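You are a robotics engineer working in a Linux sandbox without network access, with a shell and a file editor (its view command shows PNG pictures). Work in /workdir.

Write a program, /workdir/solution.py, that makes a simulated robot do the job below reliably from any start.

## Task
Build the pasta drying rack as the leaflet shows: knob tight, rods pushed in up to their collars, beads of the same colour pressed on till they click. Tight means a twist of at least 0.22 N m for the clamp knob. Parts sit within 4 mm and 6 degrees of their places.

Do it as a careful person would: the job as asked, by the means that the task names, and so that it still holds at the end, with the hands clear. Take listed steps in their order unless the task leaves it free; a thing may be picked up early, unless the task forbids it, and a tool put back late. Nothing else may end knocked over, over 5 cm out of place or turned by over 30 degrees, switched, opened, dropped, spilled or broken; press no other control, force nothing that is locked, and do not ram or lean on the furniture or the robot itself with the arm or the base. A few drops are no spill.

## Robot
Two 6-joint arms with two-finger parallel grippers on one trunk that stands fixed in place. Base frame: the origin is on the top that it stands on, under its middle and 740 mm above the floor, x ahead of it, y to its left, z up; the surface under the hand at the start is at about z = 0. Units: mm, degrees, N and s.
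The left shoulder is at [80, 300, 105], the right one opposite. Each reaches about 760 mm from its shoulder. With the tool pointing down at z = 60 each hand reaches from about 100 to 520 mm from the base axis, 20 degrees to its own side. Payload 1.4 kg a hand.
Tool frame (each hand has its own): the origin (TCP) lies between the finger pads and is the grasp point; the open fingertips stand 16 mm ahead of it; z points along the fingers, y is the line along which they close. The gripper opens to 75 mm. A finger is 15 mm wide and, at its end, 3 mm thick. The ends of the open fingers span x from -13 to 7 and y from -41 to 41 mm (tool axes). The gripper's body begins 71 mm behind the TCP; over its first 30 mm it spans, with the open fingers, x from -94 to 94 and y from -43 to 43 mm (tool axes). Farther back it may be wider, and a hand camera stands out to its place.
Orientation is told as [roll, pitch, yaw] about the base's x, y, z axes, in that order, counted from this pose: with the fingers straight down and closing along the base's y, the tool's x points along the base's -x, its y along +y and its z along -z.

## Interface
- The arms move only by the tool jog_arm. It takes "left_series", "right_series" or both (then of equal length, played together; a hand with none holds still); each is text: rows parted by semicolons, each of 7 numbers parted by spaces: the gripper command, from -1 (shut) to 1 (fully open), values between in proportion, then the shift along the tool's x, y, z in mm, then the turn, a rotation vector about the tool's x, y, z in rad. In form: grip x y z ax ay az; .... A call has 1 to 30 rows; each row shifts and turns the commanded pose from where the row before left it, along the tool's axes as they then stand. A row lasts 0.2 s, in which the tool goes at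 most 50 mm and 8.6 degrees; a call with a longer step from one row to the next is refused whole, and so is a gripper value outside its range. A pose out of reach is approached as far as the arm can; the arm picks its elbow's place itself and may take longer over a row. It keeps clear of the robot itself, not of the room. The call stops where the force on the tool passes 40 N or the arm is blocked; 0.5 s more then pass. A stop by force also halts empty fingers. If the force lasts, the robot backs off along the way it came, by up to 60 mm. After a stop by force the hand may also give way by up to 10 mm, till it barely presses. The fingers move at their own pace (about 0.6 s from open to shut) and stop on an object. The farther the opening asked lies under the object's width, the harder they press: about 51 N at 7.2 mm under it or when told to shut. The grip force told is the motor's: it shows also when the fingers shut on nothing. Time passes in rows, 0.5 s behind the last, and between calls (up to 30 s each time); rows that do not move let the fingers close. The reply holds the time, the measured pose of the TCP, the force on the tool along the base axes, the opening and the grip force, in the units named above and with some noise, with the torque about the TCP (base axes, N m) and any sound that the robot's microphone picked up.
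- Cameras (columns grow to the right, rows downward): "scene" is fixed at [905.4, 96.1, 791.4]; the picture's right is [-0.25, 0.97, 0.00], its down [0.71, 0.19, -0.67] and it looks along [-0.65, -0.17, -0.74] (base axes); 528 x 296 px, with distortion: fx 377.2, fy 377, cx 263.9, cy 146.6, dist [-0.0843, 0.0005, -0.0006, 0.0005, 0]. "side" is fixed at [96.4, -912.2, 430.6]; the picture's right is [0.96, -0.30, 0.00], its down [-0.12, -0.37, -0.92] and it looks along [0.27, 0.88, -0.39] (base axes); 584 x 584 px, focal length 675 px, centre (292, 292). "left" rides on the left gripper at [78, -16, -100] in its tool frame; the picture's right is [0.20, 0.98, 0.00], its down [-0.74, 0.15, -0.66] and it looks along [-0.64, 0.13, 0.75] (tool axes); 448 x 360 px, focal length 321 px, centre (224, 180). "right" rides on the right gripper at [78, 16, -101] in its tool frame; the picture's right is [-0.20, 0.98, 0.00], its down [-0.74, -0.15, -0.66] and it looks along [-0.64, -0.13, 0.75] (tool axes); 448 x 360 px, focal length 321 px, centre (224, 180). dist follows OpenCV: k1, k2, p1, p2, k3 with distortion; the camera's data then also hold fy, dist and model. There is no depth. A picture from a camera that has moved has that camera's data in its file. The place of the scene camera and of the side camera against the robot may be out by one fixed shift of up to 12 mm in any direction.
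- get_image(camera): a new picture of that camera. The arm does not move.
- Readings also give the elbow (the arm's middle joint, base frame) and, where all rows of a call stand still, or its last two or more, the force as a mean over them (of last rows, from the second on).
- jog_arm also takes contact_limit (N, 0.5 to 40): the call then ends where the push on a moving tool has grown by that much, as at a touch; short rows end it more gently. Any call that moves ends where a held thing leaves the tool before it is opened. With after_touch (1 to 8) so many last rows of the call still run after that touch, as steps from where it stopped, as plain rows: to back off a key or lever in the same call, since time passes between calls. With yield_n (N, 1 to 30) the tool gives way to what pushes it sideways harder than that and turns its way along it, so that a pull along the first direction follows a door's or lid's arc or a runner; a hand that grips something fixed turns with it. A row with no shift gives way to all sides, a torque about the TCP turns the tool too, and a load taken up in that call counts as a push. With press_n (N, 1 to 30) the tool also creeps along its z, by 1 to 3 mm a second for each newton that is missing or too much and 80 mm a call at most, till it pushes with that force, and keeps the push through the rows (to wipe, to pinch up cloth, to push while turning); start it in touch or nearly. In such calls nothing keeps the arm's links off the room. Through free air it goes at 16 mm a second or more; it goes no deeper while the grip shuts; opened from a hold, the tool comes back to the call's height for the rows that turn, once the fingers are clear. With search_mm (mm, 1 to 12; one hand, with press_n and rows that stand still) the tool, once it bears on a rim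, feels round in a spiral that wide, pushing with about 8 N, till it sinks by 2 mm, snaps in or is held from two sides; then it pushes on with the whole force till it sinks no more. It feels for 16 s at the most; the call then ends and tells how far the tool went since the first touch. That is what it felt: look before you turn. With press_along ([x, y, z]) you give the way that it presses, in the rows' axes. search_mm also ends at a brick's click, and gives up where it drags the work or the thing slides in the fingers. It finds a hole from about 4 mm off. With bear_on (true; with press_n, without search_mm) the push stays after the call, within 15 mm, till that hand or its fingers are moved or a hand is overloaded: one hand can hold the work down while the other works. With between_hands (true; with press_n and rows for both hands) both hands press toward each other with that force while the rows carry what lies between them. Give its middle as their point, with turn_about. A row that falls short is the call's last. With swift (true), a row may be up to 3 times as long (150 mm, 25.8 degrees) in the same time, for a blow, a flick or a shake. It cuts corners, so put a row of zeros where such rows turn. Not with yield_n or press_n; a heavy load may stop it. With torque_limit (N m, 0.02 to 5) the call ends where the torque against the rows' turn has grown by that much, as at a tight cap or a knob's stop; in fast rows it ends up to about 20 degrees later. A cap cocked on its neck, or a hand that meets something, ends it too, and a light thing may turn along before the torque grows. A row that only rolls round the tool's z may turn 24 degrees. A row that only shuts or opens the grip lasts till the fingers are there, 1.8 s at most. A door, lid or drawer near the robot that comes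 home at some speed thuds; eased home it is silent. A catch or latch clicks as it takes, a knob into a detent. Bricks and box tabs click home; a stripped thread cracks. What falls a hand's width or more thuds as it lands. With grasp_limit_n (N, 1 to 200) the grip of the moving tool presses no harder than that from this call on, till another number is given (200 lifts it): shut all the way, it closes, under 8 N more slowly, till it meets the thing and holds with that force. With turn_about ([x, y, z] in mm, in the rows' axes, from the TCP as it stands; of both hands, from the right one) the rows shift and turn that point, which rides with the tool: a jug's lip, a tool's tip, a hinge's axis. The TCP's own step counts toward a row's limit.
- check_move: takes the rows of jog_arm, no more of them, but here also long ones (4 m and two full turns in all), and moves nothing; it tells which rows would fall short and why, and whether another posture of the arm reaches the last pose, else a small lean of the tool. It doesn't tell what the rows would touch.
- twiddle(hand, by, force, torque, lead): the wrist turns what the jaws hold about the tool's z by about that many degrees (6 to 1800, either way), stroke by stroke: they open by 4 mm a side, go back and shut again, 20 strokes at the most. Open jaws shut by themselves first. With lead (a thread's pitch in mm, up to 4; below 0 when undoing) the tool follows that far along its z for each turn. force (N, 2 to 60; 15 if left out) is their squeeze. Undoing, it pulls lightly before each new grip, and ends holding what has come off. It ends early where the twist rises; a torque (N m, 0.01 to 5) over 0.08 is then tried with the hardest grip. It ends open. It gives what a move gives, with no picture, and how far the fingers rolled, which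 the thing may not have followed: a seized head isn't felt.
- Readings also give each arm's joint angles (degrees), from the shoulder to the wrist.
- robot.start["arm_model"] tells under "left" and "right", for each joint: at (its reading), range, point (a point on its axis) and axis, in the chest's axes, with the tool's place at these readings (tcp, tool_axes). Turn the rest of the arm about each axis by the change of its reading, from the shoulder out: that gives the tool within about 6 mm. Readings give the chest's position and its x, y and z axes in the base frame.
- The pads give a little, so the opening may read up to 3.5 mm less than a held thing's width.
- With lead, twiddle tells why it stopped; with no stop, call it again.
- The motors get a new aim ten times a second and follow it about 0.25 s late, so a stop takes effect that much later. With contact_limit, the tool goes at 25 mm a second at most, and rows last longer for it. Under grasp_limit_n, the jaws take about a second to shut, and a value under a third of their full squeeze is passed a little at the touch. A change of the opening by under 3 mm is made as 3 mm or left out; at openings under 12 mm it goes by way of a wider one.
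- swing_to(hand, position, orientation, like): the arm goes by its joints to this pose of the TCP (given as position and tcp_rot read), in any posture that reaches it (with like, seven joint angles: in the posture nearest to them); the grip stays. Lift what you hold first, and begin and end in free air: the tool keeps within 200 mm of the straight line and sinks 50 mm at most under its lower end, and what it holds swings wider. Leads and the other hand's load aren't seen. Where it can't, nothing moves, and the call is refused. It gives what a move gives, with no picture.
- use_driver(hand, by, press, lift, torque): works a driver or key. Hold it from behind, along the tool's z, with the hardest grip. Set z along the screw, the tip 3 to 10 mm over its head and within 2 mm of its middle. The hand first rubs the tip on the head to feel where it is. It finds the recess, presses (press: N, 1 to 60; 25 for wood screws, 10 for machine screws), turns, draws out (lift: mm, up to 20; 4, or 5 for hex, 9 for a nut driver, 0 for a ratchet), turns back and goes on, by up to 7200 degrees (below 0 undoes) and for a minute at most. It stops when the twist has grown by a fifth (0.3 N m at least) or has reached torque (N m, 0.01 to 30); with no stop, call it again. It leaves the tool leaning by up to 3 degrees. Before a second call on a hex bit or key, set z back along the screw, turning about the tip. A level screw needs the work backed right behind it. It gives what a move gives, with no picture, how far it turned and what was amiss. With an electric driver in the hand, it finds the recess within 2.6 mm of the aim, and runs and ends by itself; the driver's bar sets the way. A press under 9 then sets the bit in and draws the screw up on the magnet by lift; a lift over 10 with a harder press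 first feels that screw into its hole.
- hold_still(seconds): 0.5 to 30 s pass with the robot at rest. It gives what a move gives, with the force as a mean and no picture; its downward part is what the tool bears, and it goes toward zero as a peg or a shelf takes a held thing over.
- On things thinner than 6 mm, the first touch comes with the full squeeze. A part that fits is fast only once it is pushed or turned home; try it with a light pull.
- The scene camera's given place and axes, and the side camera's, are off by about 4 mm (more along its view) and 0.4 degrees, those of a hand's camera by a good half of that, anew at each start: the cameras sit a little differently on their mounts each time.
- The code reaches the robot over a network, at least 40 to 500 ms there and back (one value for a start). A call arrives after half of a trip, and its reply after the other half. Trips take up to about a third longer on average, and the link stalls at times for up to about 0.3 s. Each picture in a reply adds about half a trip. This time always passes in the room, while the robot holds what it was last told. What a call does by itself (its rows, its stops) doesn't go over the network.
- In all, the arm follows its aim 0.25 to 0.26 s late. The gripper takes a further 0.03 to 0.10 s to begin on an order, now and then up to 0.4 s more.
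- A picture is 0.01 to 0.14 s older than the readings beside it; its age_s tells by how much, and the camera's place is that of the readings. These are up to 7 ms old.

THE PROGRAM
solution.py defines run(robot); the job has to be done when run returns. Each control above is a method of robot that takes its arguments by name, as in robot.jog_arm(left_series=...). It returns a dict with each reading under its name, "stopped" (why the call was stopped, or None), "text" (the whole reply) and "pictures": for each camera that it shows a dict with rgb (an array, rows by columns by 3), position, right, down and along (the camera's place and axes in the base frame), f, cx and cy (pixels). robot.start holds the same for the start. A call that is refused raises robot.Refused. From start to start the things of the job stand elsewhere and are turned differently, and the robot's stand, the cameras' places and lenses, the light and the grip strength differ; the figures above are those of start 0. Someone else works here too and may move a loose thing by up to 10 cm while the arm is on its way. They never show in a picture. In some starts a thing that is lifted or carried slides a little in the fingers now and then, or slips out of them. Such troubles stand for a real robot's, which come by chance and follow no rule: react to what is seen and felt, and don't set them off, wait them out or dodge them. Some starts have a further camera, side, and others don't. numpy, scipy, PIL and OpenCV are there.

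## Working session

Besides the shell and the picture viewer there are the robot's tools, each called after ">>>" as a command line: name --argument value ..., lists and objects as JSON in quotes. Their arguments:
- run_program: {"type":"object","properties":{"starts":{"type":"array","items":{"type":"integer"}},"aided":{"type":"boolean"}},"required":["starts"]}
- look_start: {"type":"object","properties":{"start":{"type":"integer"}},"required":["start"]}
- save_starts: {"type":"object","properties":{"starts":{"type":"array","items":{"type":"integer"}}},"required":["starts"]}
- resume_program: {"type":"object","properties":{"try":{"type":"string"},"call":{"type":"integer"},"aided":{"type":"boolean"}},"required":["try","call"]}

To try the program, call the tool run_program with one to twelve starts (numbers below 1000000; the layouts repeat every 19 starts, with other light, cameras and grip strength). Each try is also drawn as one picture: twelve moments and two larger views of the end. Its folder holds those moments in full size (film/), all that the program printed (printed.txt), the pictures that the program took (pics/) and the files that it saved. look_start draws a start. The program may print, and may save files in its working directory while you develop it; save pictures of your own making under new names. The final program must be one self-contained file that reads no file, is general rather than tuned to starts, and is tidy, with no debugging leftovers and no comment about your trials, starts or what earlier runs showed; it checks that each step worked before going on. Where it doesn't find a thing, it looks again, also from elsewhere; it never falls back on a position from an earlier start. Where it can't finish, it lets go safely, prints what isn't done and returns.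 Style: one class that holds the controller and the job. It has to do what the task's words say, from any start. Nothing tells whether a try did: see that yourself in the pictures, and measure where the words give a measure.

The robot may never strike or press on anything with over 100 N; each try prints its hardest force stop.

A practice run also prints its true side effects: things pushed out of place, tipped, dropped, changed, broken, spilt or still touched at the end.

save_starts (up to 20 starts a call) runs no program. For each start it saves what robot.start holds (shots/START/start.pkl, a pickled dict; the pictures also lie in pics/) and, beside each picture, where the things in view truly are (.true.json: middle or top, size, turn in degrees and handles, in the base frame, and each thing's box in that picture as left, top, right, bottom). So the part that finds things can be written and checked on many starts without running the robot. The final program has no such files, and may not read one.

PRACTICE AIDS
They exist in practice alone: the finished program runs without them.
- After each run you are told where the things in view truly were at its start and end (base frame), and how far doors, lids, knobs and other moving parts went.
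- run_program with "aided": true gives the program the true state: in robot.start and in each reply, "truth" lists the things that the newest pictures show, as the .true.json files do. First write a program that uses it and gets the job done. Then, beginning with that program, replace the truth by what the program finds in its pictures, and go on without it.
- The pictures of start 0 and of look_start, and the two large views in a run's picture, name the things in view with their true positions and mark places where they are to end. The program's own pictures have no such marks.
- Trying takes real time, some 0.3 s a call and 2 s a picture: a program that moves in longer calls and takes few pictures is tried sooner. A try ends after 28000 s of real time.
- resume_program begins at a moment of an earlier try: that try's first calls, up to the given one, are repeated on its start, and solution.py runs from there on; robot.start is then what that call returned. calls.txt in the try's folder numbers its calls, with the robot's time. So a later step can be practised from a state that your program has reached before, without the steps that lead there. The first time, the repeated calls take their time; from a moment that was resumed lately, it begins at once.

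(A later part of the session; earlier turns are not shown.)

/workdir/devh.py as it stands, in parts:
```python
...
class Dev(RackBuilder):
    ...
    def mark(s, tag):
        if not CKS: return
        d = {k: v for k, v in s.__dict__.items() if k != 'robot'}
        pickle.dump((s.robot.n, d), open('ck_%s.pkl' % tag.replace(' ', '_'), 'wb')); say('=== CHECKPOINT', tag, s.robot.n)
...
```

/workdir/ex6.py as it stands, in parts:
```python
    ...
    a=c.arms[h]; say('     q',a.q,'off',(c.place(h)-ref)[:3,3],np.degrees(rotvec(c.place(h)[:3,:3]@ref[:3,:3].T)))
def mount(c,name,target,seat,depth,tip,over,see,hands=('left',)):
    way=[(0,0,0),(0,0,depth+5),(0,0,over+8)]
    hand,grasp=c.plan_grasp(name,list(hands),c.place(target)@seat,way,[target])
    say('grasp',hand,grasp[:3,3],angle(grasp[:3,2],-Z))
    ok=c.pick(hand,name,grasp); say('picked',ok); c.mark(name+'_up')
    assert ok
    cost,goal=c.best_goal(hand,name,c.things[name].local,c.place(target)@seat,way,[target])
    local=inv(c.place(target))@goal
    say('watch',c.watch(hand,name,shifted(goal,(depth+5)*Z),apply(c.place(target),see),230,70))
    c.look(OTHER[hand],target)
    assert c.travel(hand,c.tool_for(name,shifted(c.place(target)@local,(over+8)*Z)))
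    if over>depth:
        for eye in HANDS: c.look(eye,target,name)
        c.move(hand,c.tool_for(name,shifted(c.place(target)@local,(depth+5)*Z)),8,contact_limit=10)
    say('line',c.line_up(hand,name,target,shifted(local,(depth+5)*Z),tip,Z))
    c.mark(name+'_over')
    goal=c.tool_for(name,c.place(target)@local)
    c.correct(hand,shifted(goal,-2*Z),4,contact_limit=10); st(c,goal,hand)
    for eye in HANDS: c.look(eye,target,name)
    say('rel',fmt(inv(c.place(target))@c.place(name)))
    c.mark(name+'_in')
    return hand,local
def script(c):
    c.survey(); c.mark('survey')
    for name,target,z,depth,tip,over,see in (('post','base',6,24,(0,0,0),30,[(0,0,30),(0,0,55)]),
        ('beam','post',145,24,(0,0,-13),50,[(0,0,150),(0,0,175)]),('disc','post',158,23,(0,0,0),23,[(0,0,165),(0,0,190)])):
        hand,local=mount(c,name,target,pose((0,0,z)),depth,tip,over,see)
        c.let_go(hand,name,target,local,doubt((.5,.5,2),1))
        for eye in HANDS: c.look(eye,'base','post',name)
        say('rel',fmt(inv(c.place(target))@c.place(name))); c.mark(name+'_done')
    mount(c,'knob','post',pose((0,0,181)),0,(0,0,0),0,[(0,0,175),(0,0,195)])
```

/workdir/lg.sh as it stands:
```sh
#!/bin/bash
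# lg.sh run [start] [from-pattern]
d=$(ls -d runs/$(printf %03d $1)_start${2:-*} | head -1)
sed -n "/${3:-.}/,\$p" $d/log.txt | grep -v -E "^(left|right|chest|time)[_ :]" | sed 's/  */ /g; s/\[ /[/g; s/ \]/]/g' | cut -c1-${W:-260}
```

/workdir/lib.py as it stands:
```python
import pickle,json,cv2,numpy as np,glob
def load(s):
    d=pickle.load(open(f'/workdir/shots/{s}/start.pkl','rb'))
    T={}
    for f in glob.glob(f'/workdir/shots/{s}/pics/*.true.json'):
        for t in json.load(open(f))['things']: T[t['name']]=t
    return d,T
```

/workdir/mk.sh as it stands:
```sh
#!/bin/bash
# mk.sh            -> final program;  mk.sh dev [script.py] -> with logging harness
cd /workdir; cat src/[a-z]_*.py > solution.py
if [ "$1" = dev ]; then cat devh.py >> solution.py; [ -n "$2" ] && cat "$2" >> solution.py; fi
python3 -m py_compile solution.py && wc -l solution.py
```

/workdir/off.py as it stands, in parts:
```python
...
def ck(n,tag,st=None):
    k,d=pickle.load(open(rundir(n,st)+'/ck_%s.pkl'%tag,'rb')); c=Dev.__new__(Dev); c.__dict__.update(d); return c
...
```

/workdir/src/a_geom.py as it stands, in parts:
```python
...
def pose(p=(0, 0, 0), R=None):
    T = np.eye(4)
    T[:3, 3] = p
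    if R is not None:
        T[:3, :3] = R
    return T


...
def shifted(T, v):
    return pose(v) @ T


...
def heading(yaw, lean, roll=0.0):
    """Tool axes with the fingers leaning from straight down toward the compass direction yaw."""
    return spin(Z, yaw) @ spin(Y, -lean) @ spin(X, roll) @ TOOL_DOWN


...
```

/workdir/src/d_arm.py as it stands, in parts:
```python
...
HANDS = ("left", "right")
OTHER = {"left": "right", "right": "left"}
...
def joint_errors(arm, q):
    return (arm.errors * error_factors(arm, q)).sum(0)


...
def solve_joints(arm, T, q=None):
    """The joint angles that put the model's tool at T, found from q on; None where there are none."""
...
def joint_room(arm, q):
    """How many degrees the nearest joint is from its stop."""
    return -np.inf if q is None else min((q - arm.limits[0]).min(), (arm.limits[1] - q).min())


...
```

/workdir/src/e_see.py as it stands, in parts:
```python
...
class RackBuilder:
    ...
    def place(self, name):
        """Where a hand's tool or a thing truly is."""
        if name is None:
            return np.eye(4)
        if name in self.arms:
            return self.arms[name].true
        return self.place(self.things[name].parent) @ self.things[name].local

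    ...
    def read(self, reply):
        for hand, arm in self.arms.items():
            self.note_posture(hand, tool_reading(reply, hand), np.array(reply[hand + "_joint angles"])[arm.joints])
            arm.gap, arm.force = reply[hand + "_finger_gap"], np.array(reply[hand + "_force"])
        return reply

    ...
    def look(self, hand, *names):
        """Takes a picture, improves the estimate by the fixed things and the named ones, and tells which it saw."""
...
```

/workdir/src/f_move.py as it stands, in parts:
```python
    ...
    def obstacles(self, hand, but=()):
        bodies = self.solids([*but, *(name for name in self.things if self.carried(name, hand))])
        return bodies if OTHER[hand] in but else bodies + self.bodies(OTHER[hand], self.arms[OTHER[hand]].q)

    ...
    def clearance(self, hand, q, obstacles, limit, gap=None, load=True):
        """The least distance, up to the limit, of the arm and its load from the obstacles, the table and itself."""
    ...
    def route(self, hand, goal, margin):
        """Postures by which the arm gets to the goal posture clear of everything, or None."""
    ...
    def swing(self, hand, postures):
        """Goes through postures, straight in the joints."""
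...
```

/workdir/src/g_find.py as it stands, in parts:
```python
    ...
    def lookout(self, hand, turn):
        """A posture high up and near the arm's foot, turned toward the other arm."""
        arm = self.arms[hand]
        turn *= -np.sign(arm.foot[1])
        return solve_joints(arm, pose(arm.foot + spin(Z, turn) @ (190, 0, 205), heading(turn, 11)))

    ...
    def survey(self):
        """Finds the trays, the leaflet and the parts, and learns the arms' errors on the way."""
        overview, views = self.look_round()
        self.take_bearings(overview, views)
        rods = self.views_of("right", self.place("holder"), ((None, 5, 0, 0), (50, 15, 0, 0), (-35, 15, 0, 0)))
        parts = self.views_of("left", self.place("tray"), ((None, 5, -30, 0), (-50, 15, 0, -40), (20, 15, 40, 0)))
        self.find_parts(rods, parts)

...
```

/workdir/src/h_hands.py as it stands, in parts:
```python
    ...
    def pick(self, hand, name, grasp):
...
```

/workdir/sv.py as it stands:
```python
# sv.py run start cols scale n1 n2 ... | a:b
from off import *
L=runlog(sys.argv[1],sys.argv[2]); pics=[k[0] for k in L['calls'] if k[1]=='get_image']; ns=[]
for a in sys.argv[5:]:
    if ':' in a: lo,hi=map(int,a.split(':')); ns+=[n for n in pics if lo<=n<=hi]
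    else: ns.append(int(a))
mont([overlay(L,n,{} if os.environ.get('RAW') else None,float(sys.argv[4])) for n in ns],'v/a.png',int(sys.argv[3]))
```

```bash
cd /workdir; ./lg.sh 12 5 "CHECKPOINT post_up" | grep -v "^ base"; cat > t23.py <<'E'
from off import *
c=ck(12,'post_done'); c.robot=None
goal=c.place('post')@pose((0,0,145))
for hand in HANDS:
  arm=c.arms[hand]
  for lean in (25,32,38,43,50):
    G=pose((0,0,7),heading(0,lean)); o=[]
    for T in (c.place('beam')@G@pose(-50*Z),c.place('beam')@G,goal@G,shifted(goal,30*Z)@G,shifted(goal,58*Z)@G):
        q=solve_joints(arm,shifted(T,-arm.shift)); 
        if q is None: o.append('none'); continue
        q=q-joint_errors(arm,q); o.append('%s r%.0f c%.0f'%(q.round().astype(int),joint_room(arm,q),c.clearance(hand,q,c.obstacles(hand,['beam','post',OTHER[hand]]),20,40,False)))
    print(hand,lean,*o)
print(arm.limits)
E
python3 t23.py
```

```text
=== CHECKPOINT post_up 42
#43 t90 r 18r d[9.5 25.8 28.] at[275.3 -179.7 158.6] e[0.1 -0.4 -0.4] F[-1.5 0.5 -0.2] M[-0.01, -0.01, -0.06] gap74.9/0 
watch True
#44 t90 PIC right
#45 t94 l 14r d[-98.6 -311.4 13.7] at[312. -34.5 156.9] e[-1.8 1.5 -2.9] F[-1.4 2.5 -2.4] M[-0.06, 0.09, -0.02] gap25.4/50 
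#46 t94 PIC left
 post True m0.82 n100 d[-0.2 -0.3 -0.] [0. 0. -0.2] -> [310.4 -32.9 39.7] y7.1 t1.2
#47 t94 PIC right
 post True m0.81 n185 d[0.8 1.2 -1.3] [0.1 1.2 1.4] -> [310.9 -32.7 39.] y8.0 t1.9
#48 t96 l 3r {'contact_limit': 10} d[-2. -1.9 -8.5] at[312. -35.9 146.4] e[-1.3 0.7 -4.8] F[2.2 -3.5 1.5] M[0.03, 0.04, -0.02] gap25.4/50 
#49 t96 PIC right
 post True m0.80 n159 d[0.3 1.6 -1.3] [0. 0.5 0.8] -> [309.8 -33.7 30.] y7.8 t1.8
#50 t96 PIC left
 post True m0.84 n99 d[0.1 -0.1 0.2] [-0. -0.1 -0.] -> [309.7 -33.7 29.9] y7.8 t1.8
#51 t98 l 2r d[0.4 -1.1 2.8] at[312.6 -36.8 148.7] e[-1.6 0.4 -6.4] F[-0.5 -0.7 -2.1] M[-0.04, -0.03, 0.03] gap25.4/50 
#52 t99 l 1r d[-0.4 -0.2 1.7] at[312.2 -37. 150.3] e[-2.4 -0. -6.9] F[1. -0.2 -0.8] M[0.02, 0.04, -0.01] gap25.4/50 
#53 t100 l 1r d[-0. 1.1 1.8] at[312.2 -35.9 152.2] e[-3.1 0.7 -5.5] F[-0.9 3.5 -3.6] M[-0.04, -0.03, -0.05] gap25.4/50 
#54 t101 l 1r d[0.7 -0.8 3.] at[312.9 -36.7 155.2] e[-2.6 0.8 -2.5] F[-1.5 1.5 -2.3] M[-0.03, -0.03, -0.03] gap25.4/50 
#55 t101 PIC right
 post True m0.81 n184 d[0.4 1.7 -1.2] [0.1 0.3 0.5] -> [313.9 -36.3 38.9] y7.5 t0.1
#56 t101 PIC left
 post True m0.84 n98 d[0.1 -0.1 0.1] [-0. -0.2 -0.1] -> [313.9 -36.5 38.9] y7.5 t0.2
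#57 t103 l 1r d[0.2 0.2 -3.2] at[313.2 -36.6 151.7] e[-2.5 0.9 -3.] F[0.6 -1.4 -0.5] M[0.02, 0.02, -0.01] gap25.4/50 
line True
=== CHECKPOINT post_over 57
#58 t106 l 10r {'contact_limit': 10} d[0.1 -0. -28.5] at[313.3 -36.6 123.2] e[-2. 1.6 0.1] F[1.4 -3. 2.1] M[0.03, 0.09, 0.06] gap25.4/50 
 q [59.98 24.02 76.19 64.85 120.67 61.78] off [0.26 -0.09 0.87] [0.01 -0.18 0.13]
#59 t106 PIC left
 post True m0.81 n98 d[0.1 -0.1 0.1] [-0. -0.1 -0.] -> [313.8 -35.8 7.2] y7.4 t0.3
#60 t106 PIC right
 post True m0.81 n98 d[0.2 0.7 -0.1] [-0.2 0.1 0.2] -> [313.7 -35.7 7.2] y7.4 t0.3
rel [0.4 0.4 6.9] y0.2 t0.2
=== CHECKPOINT post_in 60
#61 t108 l 1r d[-0.2 -0. -0.1] at[312.8 -36.5 123.1] e[-0.6 -0.3 -0.2] F[0.1 -0.1 0.2] M[-0.01, 0.01, -0.04] gap25.4/50 
#62 t109 l 1r d[-0.3 0.3 -0.4] at[312.6 -36.1 122.7] e[-1. 0. -0.5] F[-0.3 -0.6 0.7] M[0.03, 0.0, -0.01] gap56.4/0 
#63 t111 l 7r d[-23.4 -2.3 34.2] at[289.1 -38.4 157.] e[-0.4 -0.2 -3.6] F[1.6 -3.1 0.9] M[-0.02, 0.02, -0.06] gap56.4/0 
#64 t111 PIC left
 post True m0.70 n195 d[-0.4 0. -0.1] [-0.2 -0.1 -0.3] -> [313.3 -36.1 6.2] y7.0 t0.1
 post True m0.68 n195 d[-0.3 -0. 0.2] [-0. -0. 0.1] -> [313.2 -36.1 6.3] y7.0 t0.1
#65 t111 PIC right
 post True m0.82 n148 d[0.7 1. -0.5] [-0.4 0.5 0.9] -> [313.5 -36. 6.3] y7.4 t0.1
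 post True m0.83 n148 d[0.4 1. -0.3] [-0.4 0.3 0.6] -> [313.5 -35.9 6.3] y7.6 t0.2
rel [0.2 0.3 6.] y0.4 t0.3
=== CHECKPOINT post_done 65
Traceback (most recent call last):
 File "solution.py", line 1453, in run
 try: script(c)
 ~~~~~~^^^
 File "solution.py", line 1486, in script
 hand,local=mount(c,name,target,pose((0,0,z)),depth,tip,over,see)
 ~~~~~^^^^^^^^^^^^^^^^^^^^^^^^^^^^^^^^^^^^^^^^^^^^^^^^
 File "solution.py", line 1463, in mount
 say('grasp',hand,grasp[:3,3],angle(grasp[:3,2],-Z))
 ~~~~~^^^^^^
TypeError: 'NoneType' object is not subscriptable

left 25 [ 41   0 115  46 108  37] r42 c20 [ 39   6 119  34 107  35] r54 c3 [ 57  29  59  80 114  62] r8 c20 [ 57  33  46  89 114  62] r-1 c20 [ 57  42  23 103 114  62] r-15 c20
left 32 [ 45  -5 122  39 113  39] r49 c20 [ 41   2 125  27 112  36] r50 c3 [ 60  26  66  75 121  63] r13 c20 [ 60  28  55  83 121  63] r5 c20 [ 60  33  40  93 121  63] r-5 c20
left 38 [ 48  -9 128  33 119  40] r47 c20 [ 43  -1 131  20 116  36] r44 c4 [ 62  23  71  70 127  64] r18 c20 [ 62  25  61  78 127  64] r10 c20 [ 62  28  49  87 127  64] r1 c20
left 43 [ 51 -11 133  28 123  41] r42 c20 [ 45  -3 135  14 120  36] r40 c4 [ 64  21  75  67 132  65] r21 c20 [ 64  23  66  74 132  65] r14 c20 [ 64  26  55  82 132  65] r6 c20
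left 50 [ 55 -14 139  20 130  42] r36 c20 [ 48  -5 141   5 126  35] r34 c4 [ 67  19  80  61 139  66] r27 c20 [ 67  20  72  69 139  66] r19 c20 [ 67  22  63  76 139  66] r12 c20
right 25 [ 62  43  55  69 109  59] r19 c20 [ 59  45  61  59 109  57] r29 c3 [ 49  10  86  64 104  38] r24 c20 [ 49  12  78  71 104  38] r17 c20 [ 49  14  68  78 104  38] r10 c20
right 32 [ 64  39  65  61 116  60] r27 c20 [ 61  42  69  52 115  57] r36 c3 [ 52   5  93  57 109  39] r31 c20 [ 52   6  85  63 109  39] r25 c20 [ 52   8  77  70 109  39] r18 c20
right 38 [ 67  36  71  56 122  61] r32 c20 [ 63  39  75  46 121  57] r42 c4 [ 54   2  99  50 114  39] r38 c20 [ 54   2  91  57 114  39] r31 c20 [ 54   4  83  64 114  39] r24 c20
right 43 [ 69  34  76  51 127  62] r37 c20 [ 65  38  79  41 126  57] r47 c4 [ 56  -1 104  45 118  39] r43 c20 [ 56  -1  97  52 118  39] r36 c20 [ 56   0  89  58 118  39] r30 c20
right 50 [ 72  33  82  45 134  63] r43 c20 [ 67  36  85  34 132  57] r46 c4 [ 58  -5 111  37 124  38] r51 c20 [ 58  -5 104  43 124  38] r45 c20 [ 58  -4  96  50 124  38] r38 c20
[[-148.  -88.    2.  -88.    2. -118.]
 [ 173.  118.  175.   88.  178.  118.]]
```

```bash
cd /workdir; cat >> src/f_move.py <<'E'

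    def park(self, hand):
        """Takes the hand up and back, out of the other one's way."""
        way = self.route(hand, self.lookout(hand, -10), 14) or self.route(hand, self.lookout(hand, -10), 5)
        return way is not None and self.swing(hand, way)
E
python3 - <<'E'
s=open('/workdir/ex6.py').read()
s=s.replace("hands=('left',)","hands=('left','right')").replace("    ok=c.pick(","    c.park(OTHER[hand])\n    ok=c.pick(").replace("230,70))","230,70 if hand=='left' else -70))")
s=s.replace("    c.survey(); c.mark('survey')\n","").replace("('post','base',6,24,(0,0,0),30,[(0,0,30),(0,0,55)]),","").replace("c.look(eye,'base','post',name)","c.look(eye,*{'base','post',name})")
s="RESUME='/workdir/runs/012_start5/ck_post_done.pkl'\n"+s
open('/workdir/ex7.py','w').write(s)
E
./mk.sh dev ex7.py
```

```text
1496 solution.py
```

>>> resume_program --try "012_start5" --call 65 --aided true

```text
start 5: the program ran to its end; ended at 154 s after 33 calls; force stops 0; side effects: none; picture: runs/013_start5/film.png
truly, at the start (base frame, mm): pasta rack base middle [312.0, -37.0, 15.0], turned -83.0 degrees; pasta rack post middle [413.0, 276.0, 95.0], turned -90.0 degrees; pasta rack beam middle [332.0, 112.0, 29.0], turned -90.0 degrees; clamp disc middle [358.0, 276.0, 22.0], turned -90.0 degrees; red drying rod middle [316.0, -284.0, 29.0], turned 2.0 degrees; yellow drying rod middle [366.0, -283.0, 29.0], turned 2.0 degrees; green drying rod middle [416.0, -281.0, 29.0], turned 2.0 degrees; blue drying rod middle [266.0, -286.0, 29.0], turned 2.0 degrees; clamp knob middle [349.0, 204.0, 31.0], turned -55.0 degrees; red end bead middle [248.0, 202.0, 26.0], turned 159.0 degrees; yellow end bead middle [303.0, 202.0, 26.0], turned 159.0 degrees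; green end bead middle [248.0, 277.0, 26.0], turned 159.0 degrees; blue end bead middle [303.0, 277.0, 26.0], turned 159.0 degrees; rod holder middle [340.0, -284.0, 15.0], turned -88.0 degrees; pasta rack parts holder middle [332.0, 192.0, 9.0], turned -90.0 degrees; pasta drying rack leaflet middle [565.0, -40.0, 133.0], turned -90.0 degrees
truly, at the end (base frame, mm): pasta rack base middle [312.0, -37.0, 15.0], turned -83.0 degrees; pasta rack post middle [312.0, -37.0, 99.0], turned -83.0 degrees; pasta rack beam middle [314.0, -36.0, 170.0], turned -83.0 degrees; clamp disc middle [358.0, 276.0, 22.0], turned -90.0 degrees; red drying rod middle [316.0, -284.0, 29.0], turned 2.0 degrees; yellow drying rod middle [366.0, -283.0, 29.0], turned 2.0 degrees; green drying rod middle [416.0, -281.0, 29.0], turned 2.0 degrees; blue drying rod middle [266.0, -286.0, 29.0], turned 2.0 degrees; clamp knob middle [349.0, 204.0, 31.0], turned -55.0 degrees; red end bead middle [248.0, 202.0, 26.0], turned 159.0 degrees; yellow end bead middle [303.0, 202.0, 26.0], turned 159.0 degrees; green end bead middle [248.0, 277.0, 26.0], turned 159.0 degrees; blue end bead middle [303.0, 277.0, 26.0], turned 159.0 degrees; pasta rack parts holder middle [332.0, 192.0, 9.0], turned -90.0 degrees; pasta drying rack leaflet middle [565.0, -40.0, 133.0], turned -90.0 degrees; rod holder middle [340.0, -284.0, 15.0], turned -88.0 degrees
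Traceback (most recent call last):
  File "solution.py", line 1458, in run
    try: script(c)
         ~~~~~~^^^
  File "solution.py", line 1492, in script
    hand,local=mount(c,name,target,pose((0,0,z)),depth,tip,over,see)
               ~~~~~^^^^^^^^^^^^^^^^^^^^^^^^^^^^^^^^^^^^^^^^^^^^^^^^
  File "solution.py", line 1469, in mount
    say('grasp',hand,grasp[:3,3],angle(grasp[:3,2],-Z))
                     ~~~~~^^^^^^
TypeError: 'NoneType' object is not subscriptable

calls 98 pics 14 cpu 5
```

```bash
cd /workdir; ./lg.sh 13 5 | head -60;  python3 sv.py 13 5 3 1 66:98
```

```text
grasp right [0. 0. 7.] 32.0
#66 t116 l 15r d[-39.2 370.2 48.] at[250.6 331.9 205.3] e[2.1 0.1 -0.4] F[2.6 -1.3 2.] M[0.01, 0.06, 0.06] gap56.4/0 
#67 t117 r 1r d[-0.1 0.7 0.2] at[275.6 -179.4 159.4] e[0.6 0.5 0.3] F[-0.5 -0.4 0.] M[0.02, 0.03, 0.02] gap56.1/0 
#68 t122 r 17r d[32.5 289.1 -79.1] at[308.1 109.8 80.3] e[0.1 -1.8 2.1] F[1.4 2.1 0.] M[0.01, 0.03, 0.11] gap56.1/0 
#69 t122 PIC right
 tray True m0.74 n47 d[0.7 -1.3 3.3] [0.1 0. 0.1] -> [333.1 192.7 -0.2] y-0.5 t0.3
 beam True m0.89 n226 d[-0.7 -0.5 -0.6] [0. -0. 0.1] -> [333.1 112.1 28.9] y-0.4 t0.1
#70 t124 r 6r d[13.7 4. -21.3] at[321.9 115.2 56.5] e[-0.2 1.9 5.1] F[0.5 0.9 1.] M[0.02, 0.04, -0.02] gap56.1/0 
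#71 t124 PIC right
 beam True m0.81 n231 d[1.3 -0.4 -0.9] [-0. -0.2 0.1] -> [333.2 112.1 28.7] y-0.4 t0.1
#72 t126 r 5r d[11.7 -2.6 -15.9] at[333.2 112.9 40.7] e[-0.2 1.1 4.8] F[1.9 3.2 0.9] M[-0.09, 0.02, -0.01] gap56.1/0 
#73 t127 r 1r d[1. -1. -4.8] at[334.1 111.9 35.8] e[0.8 0.7 4.] F[0.1 0.6 -0.3] M[-0.02, -0.01, -0.04] gap56.1/0 
#74 t128 r 1r d[-0.3 -0.8 -1.8] at[333.8 111.1 34.1] e[1.2 -0.2 2.3] F[-2.7 -5.2 -0.2] M[0.0, -0.02, -0.08] gap56.1/0 
#75 t129 r 1r d[-0.2 1.6 0.3] at[333.7 112.7 34.4] e[1.6 1. 1.7] F[2. 5.2 1.3] M[-0.07, -0.02, 0.02] gap56.1/0 
#76 t130 r 1r d[-0. -0.2 -0.3] at[333.6 112.5 34.] e[1.5 0.7 1.2] F[-3.5 -7. -0.1] M[0.06, -0.02, -0.02] gap29.7/50 
#77 t132 r 6r d[-1.1 -2. 22.8] at[332.5 110.4 56.8] e[-1.2 -1.8 -7.1] F[-0.7 -0.5 -2.2] M[0.03, -0.02, 0.0] gap29.7/50 
#78 t132 PIC right
 beam True m0.68 n216 d[-2.1 0.3 1.1] [-0.3 0.4 -0.3] -> [330.2 110.5 52.7] y-0.2 t1.6
picked True
=== CHECKPOINT beam_up 78
watch False
#79 t132 PIC left
#80 t138 r 12r d[-16. -144.3 153.5] at[316.5 -33.9 210.4] e[-0. 1.5 -3.2] F[0.3 0.7 0.7] M[0.02, -0.04, -0.02] gap29.7/50 
#81 t138 PIC left
#82 t138 PIC right
 beam True m0.56 n215 d[-0.2 0.1 0.] [-0.1 -0. -0.] -> [314.2 -34. 206.2] y7.6 t0.7
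#83 t140 r 6r {'contact_limit': 10} d[-1.3 -2.3 -29.6] at[315.3 -36.1 180.9] e[-1. -0.6 -3.9] F[1.1 0.9 1.5] M[-0.01, -0.02, -0.02] gap29.7/50 
#84 t140 PIC left
#85 t140 PIC right
 beam True m0.56 n215 d[-0.1 0. 0.] [-0.1 -0. -0.] -> [312.6 -36.2 175.9] y7.7 t1.4
#86 t143 r 2r d[-0.3 -0.2 2.] at[314.7 -36.1 182.1] e[-2.2 -0.9 -5.9] F[-0.1 1. -1.4] M[0.0, 0.01, -0.03] gap29.7/50 
#87 t144 r 1r d[0.4 0.6 1.6] at[315.2 -35.4 183.7] e[-3.3 -0.2 -6.] F[2.4 2.8 -0.8] M[0.01, 0.07, 0.08] gap29.7/50 
#88 t144 r 1r d[1. -0.3 1.] at[316.2 -35.7 184.7] e[-2.9 -0.8 -5.9] F[-0.5 1.9 -1.9] M[-0.04, 0.07, 0.03] gap29.7/50 
#89 t144 PIC left
#90 t144 PIC right
 beam True m0.55 n215 d[-0. 0.1 0.1] [-0. -0. 0.] -> [313.9 -35.9 180.4] y7.5 t0.3
line True
=== CHECKPOINT beam_over 90
#91 t148 r 10r {'contact_limit': 10} d[2.3 1.9 -2.8] at[318.6 -33.8 181.8] e[-1.4 0.4 22.3] F[-0.4 0. 2.6] M[-0.06, 0.06, 0.0] gap29.7/51 stopped in row 9 (right hand): the force on the tool changed by as much as was asked; the commanded pose now lies on the r
 q [50.72 2.91 91.49 56.04 108.64 37.48] off [2.31 1.75 26.17] [2.86 -2.33 0.22]
#92 t148 PIC left
#93 t148 PIC right
 beam True m0.57 n216 d[-0.1 0. 0.2] [-0.1 0.4 0.1] -> [316.5 -33.9 177.7] y7.7 t3.4
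rel [2.7 1.4 171.3] y0.2 t3.5
=== CHECKPOINT beam_in 93
#94 t150 r 1r d[-0.4 -0.7 -0.3] at[318.3 -34.6 181.7] e[-0.6 -0.7 -0.4] F[-0.9 -0.6 -0.2] M[0.04, 0.0, -0.01] gap29.7/50 
#95 t151 r 1r d[-0. 0.1 -0.1] at[318.3 -34.5 181.5] e[-0.8 -0.5 -0.6] F[-1.5 -0.8 -0.8] M[0.03, 0.01, 0.0] gap55.8/0 
#96 t153 r 7r d[-23.2 -5. 32.6] at[295.1 -39.5 214.2] e[1.1 1.2 -3.9] F[0.5 -2.1 -3.8] M[0.07, -0.01, 0.07] gap55.8/0 
#97 t153 PIC left
#98 t153 PIC right
 post False m0.35 n44 d[-0.3 -0.1 -0.6] [-0.1 -0.2 0.] -> [313.5 -35.9 6.4] y7.5 t0.2
 beam False m0.29 n165 d[0.1 1.1 -1.3] [0.2 0.3 -1.5] -> [313.9 -35.7 151.4] y7.5 t0.2
rel [0. 0. 145.] y-0.0 t0.0
=== CHECKPOINT beam_done 98
Traceback (most recent call last):
 File "solution.py", line 1458, in run
 try: script(c)
 ~~~~~~^^^
 File "solution.py", line 1492, in script
 hand,local=mount(c,name,target,pose((0,0,z)),depth,tip,over,see)
```

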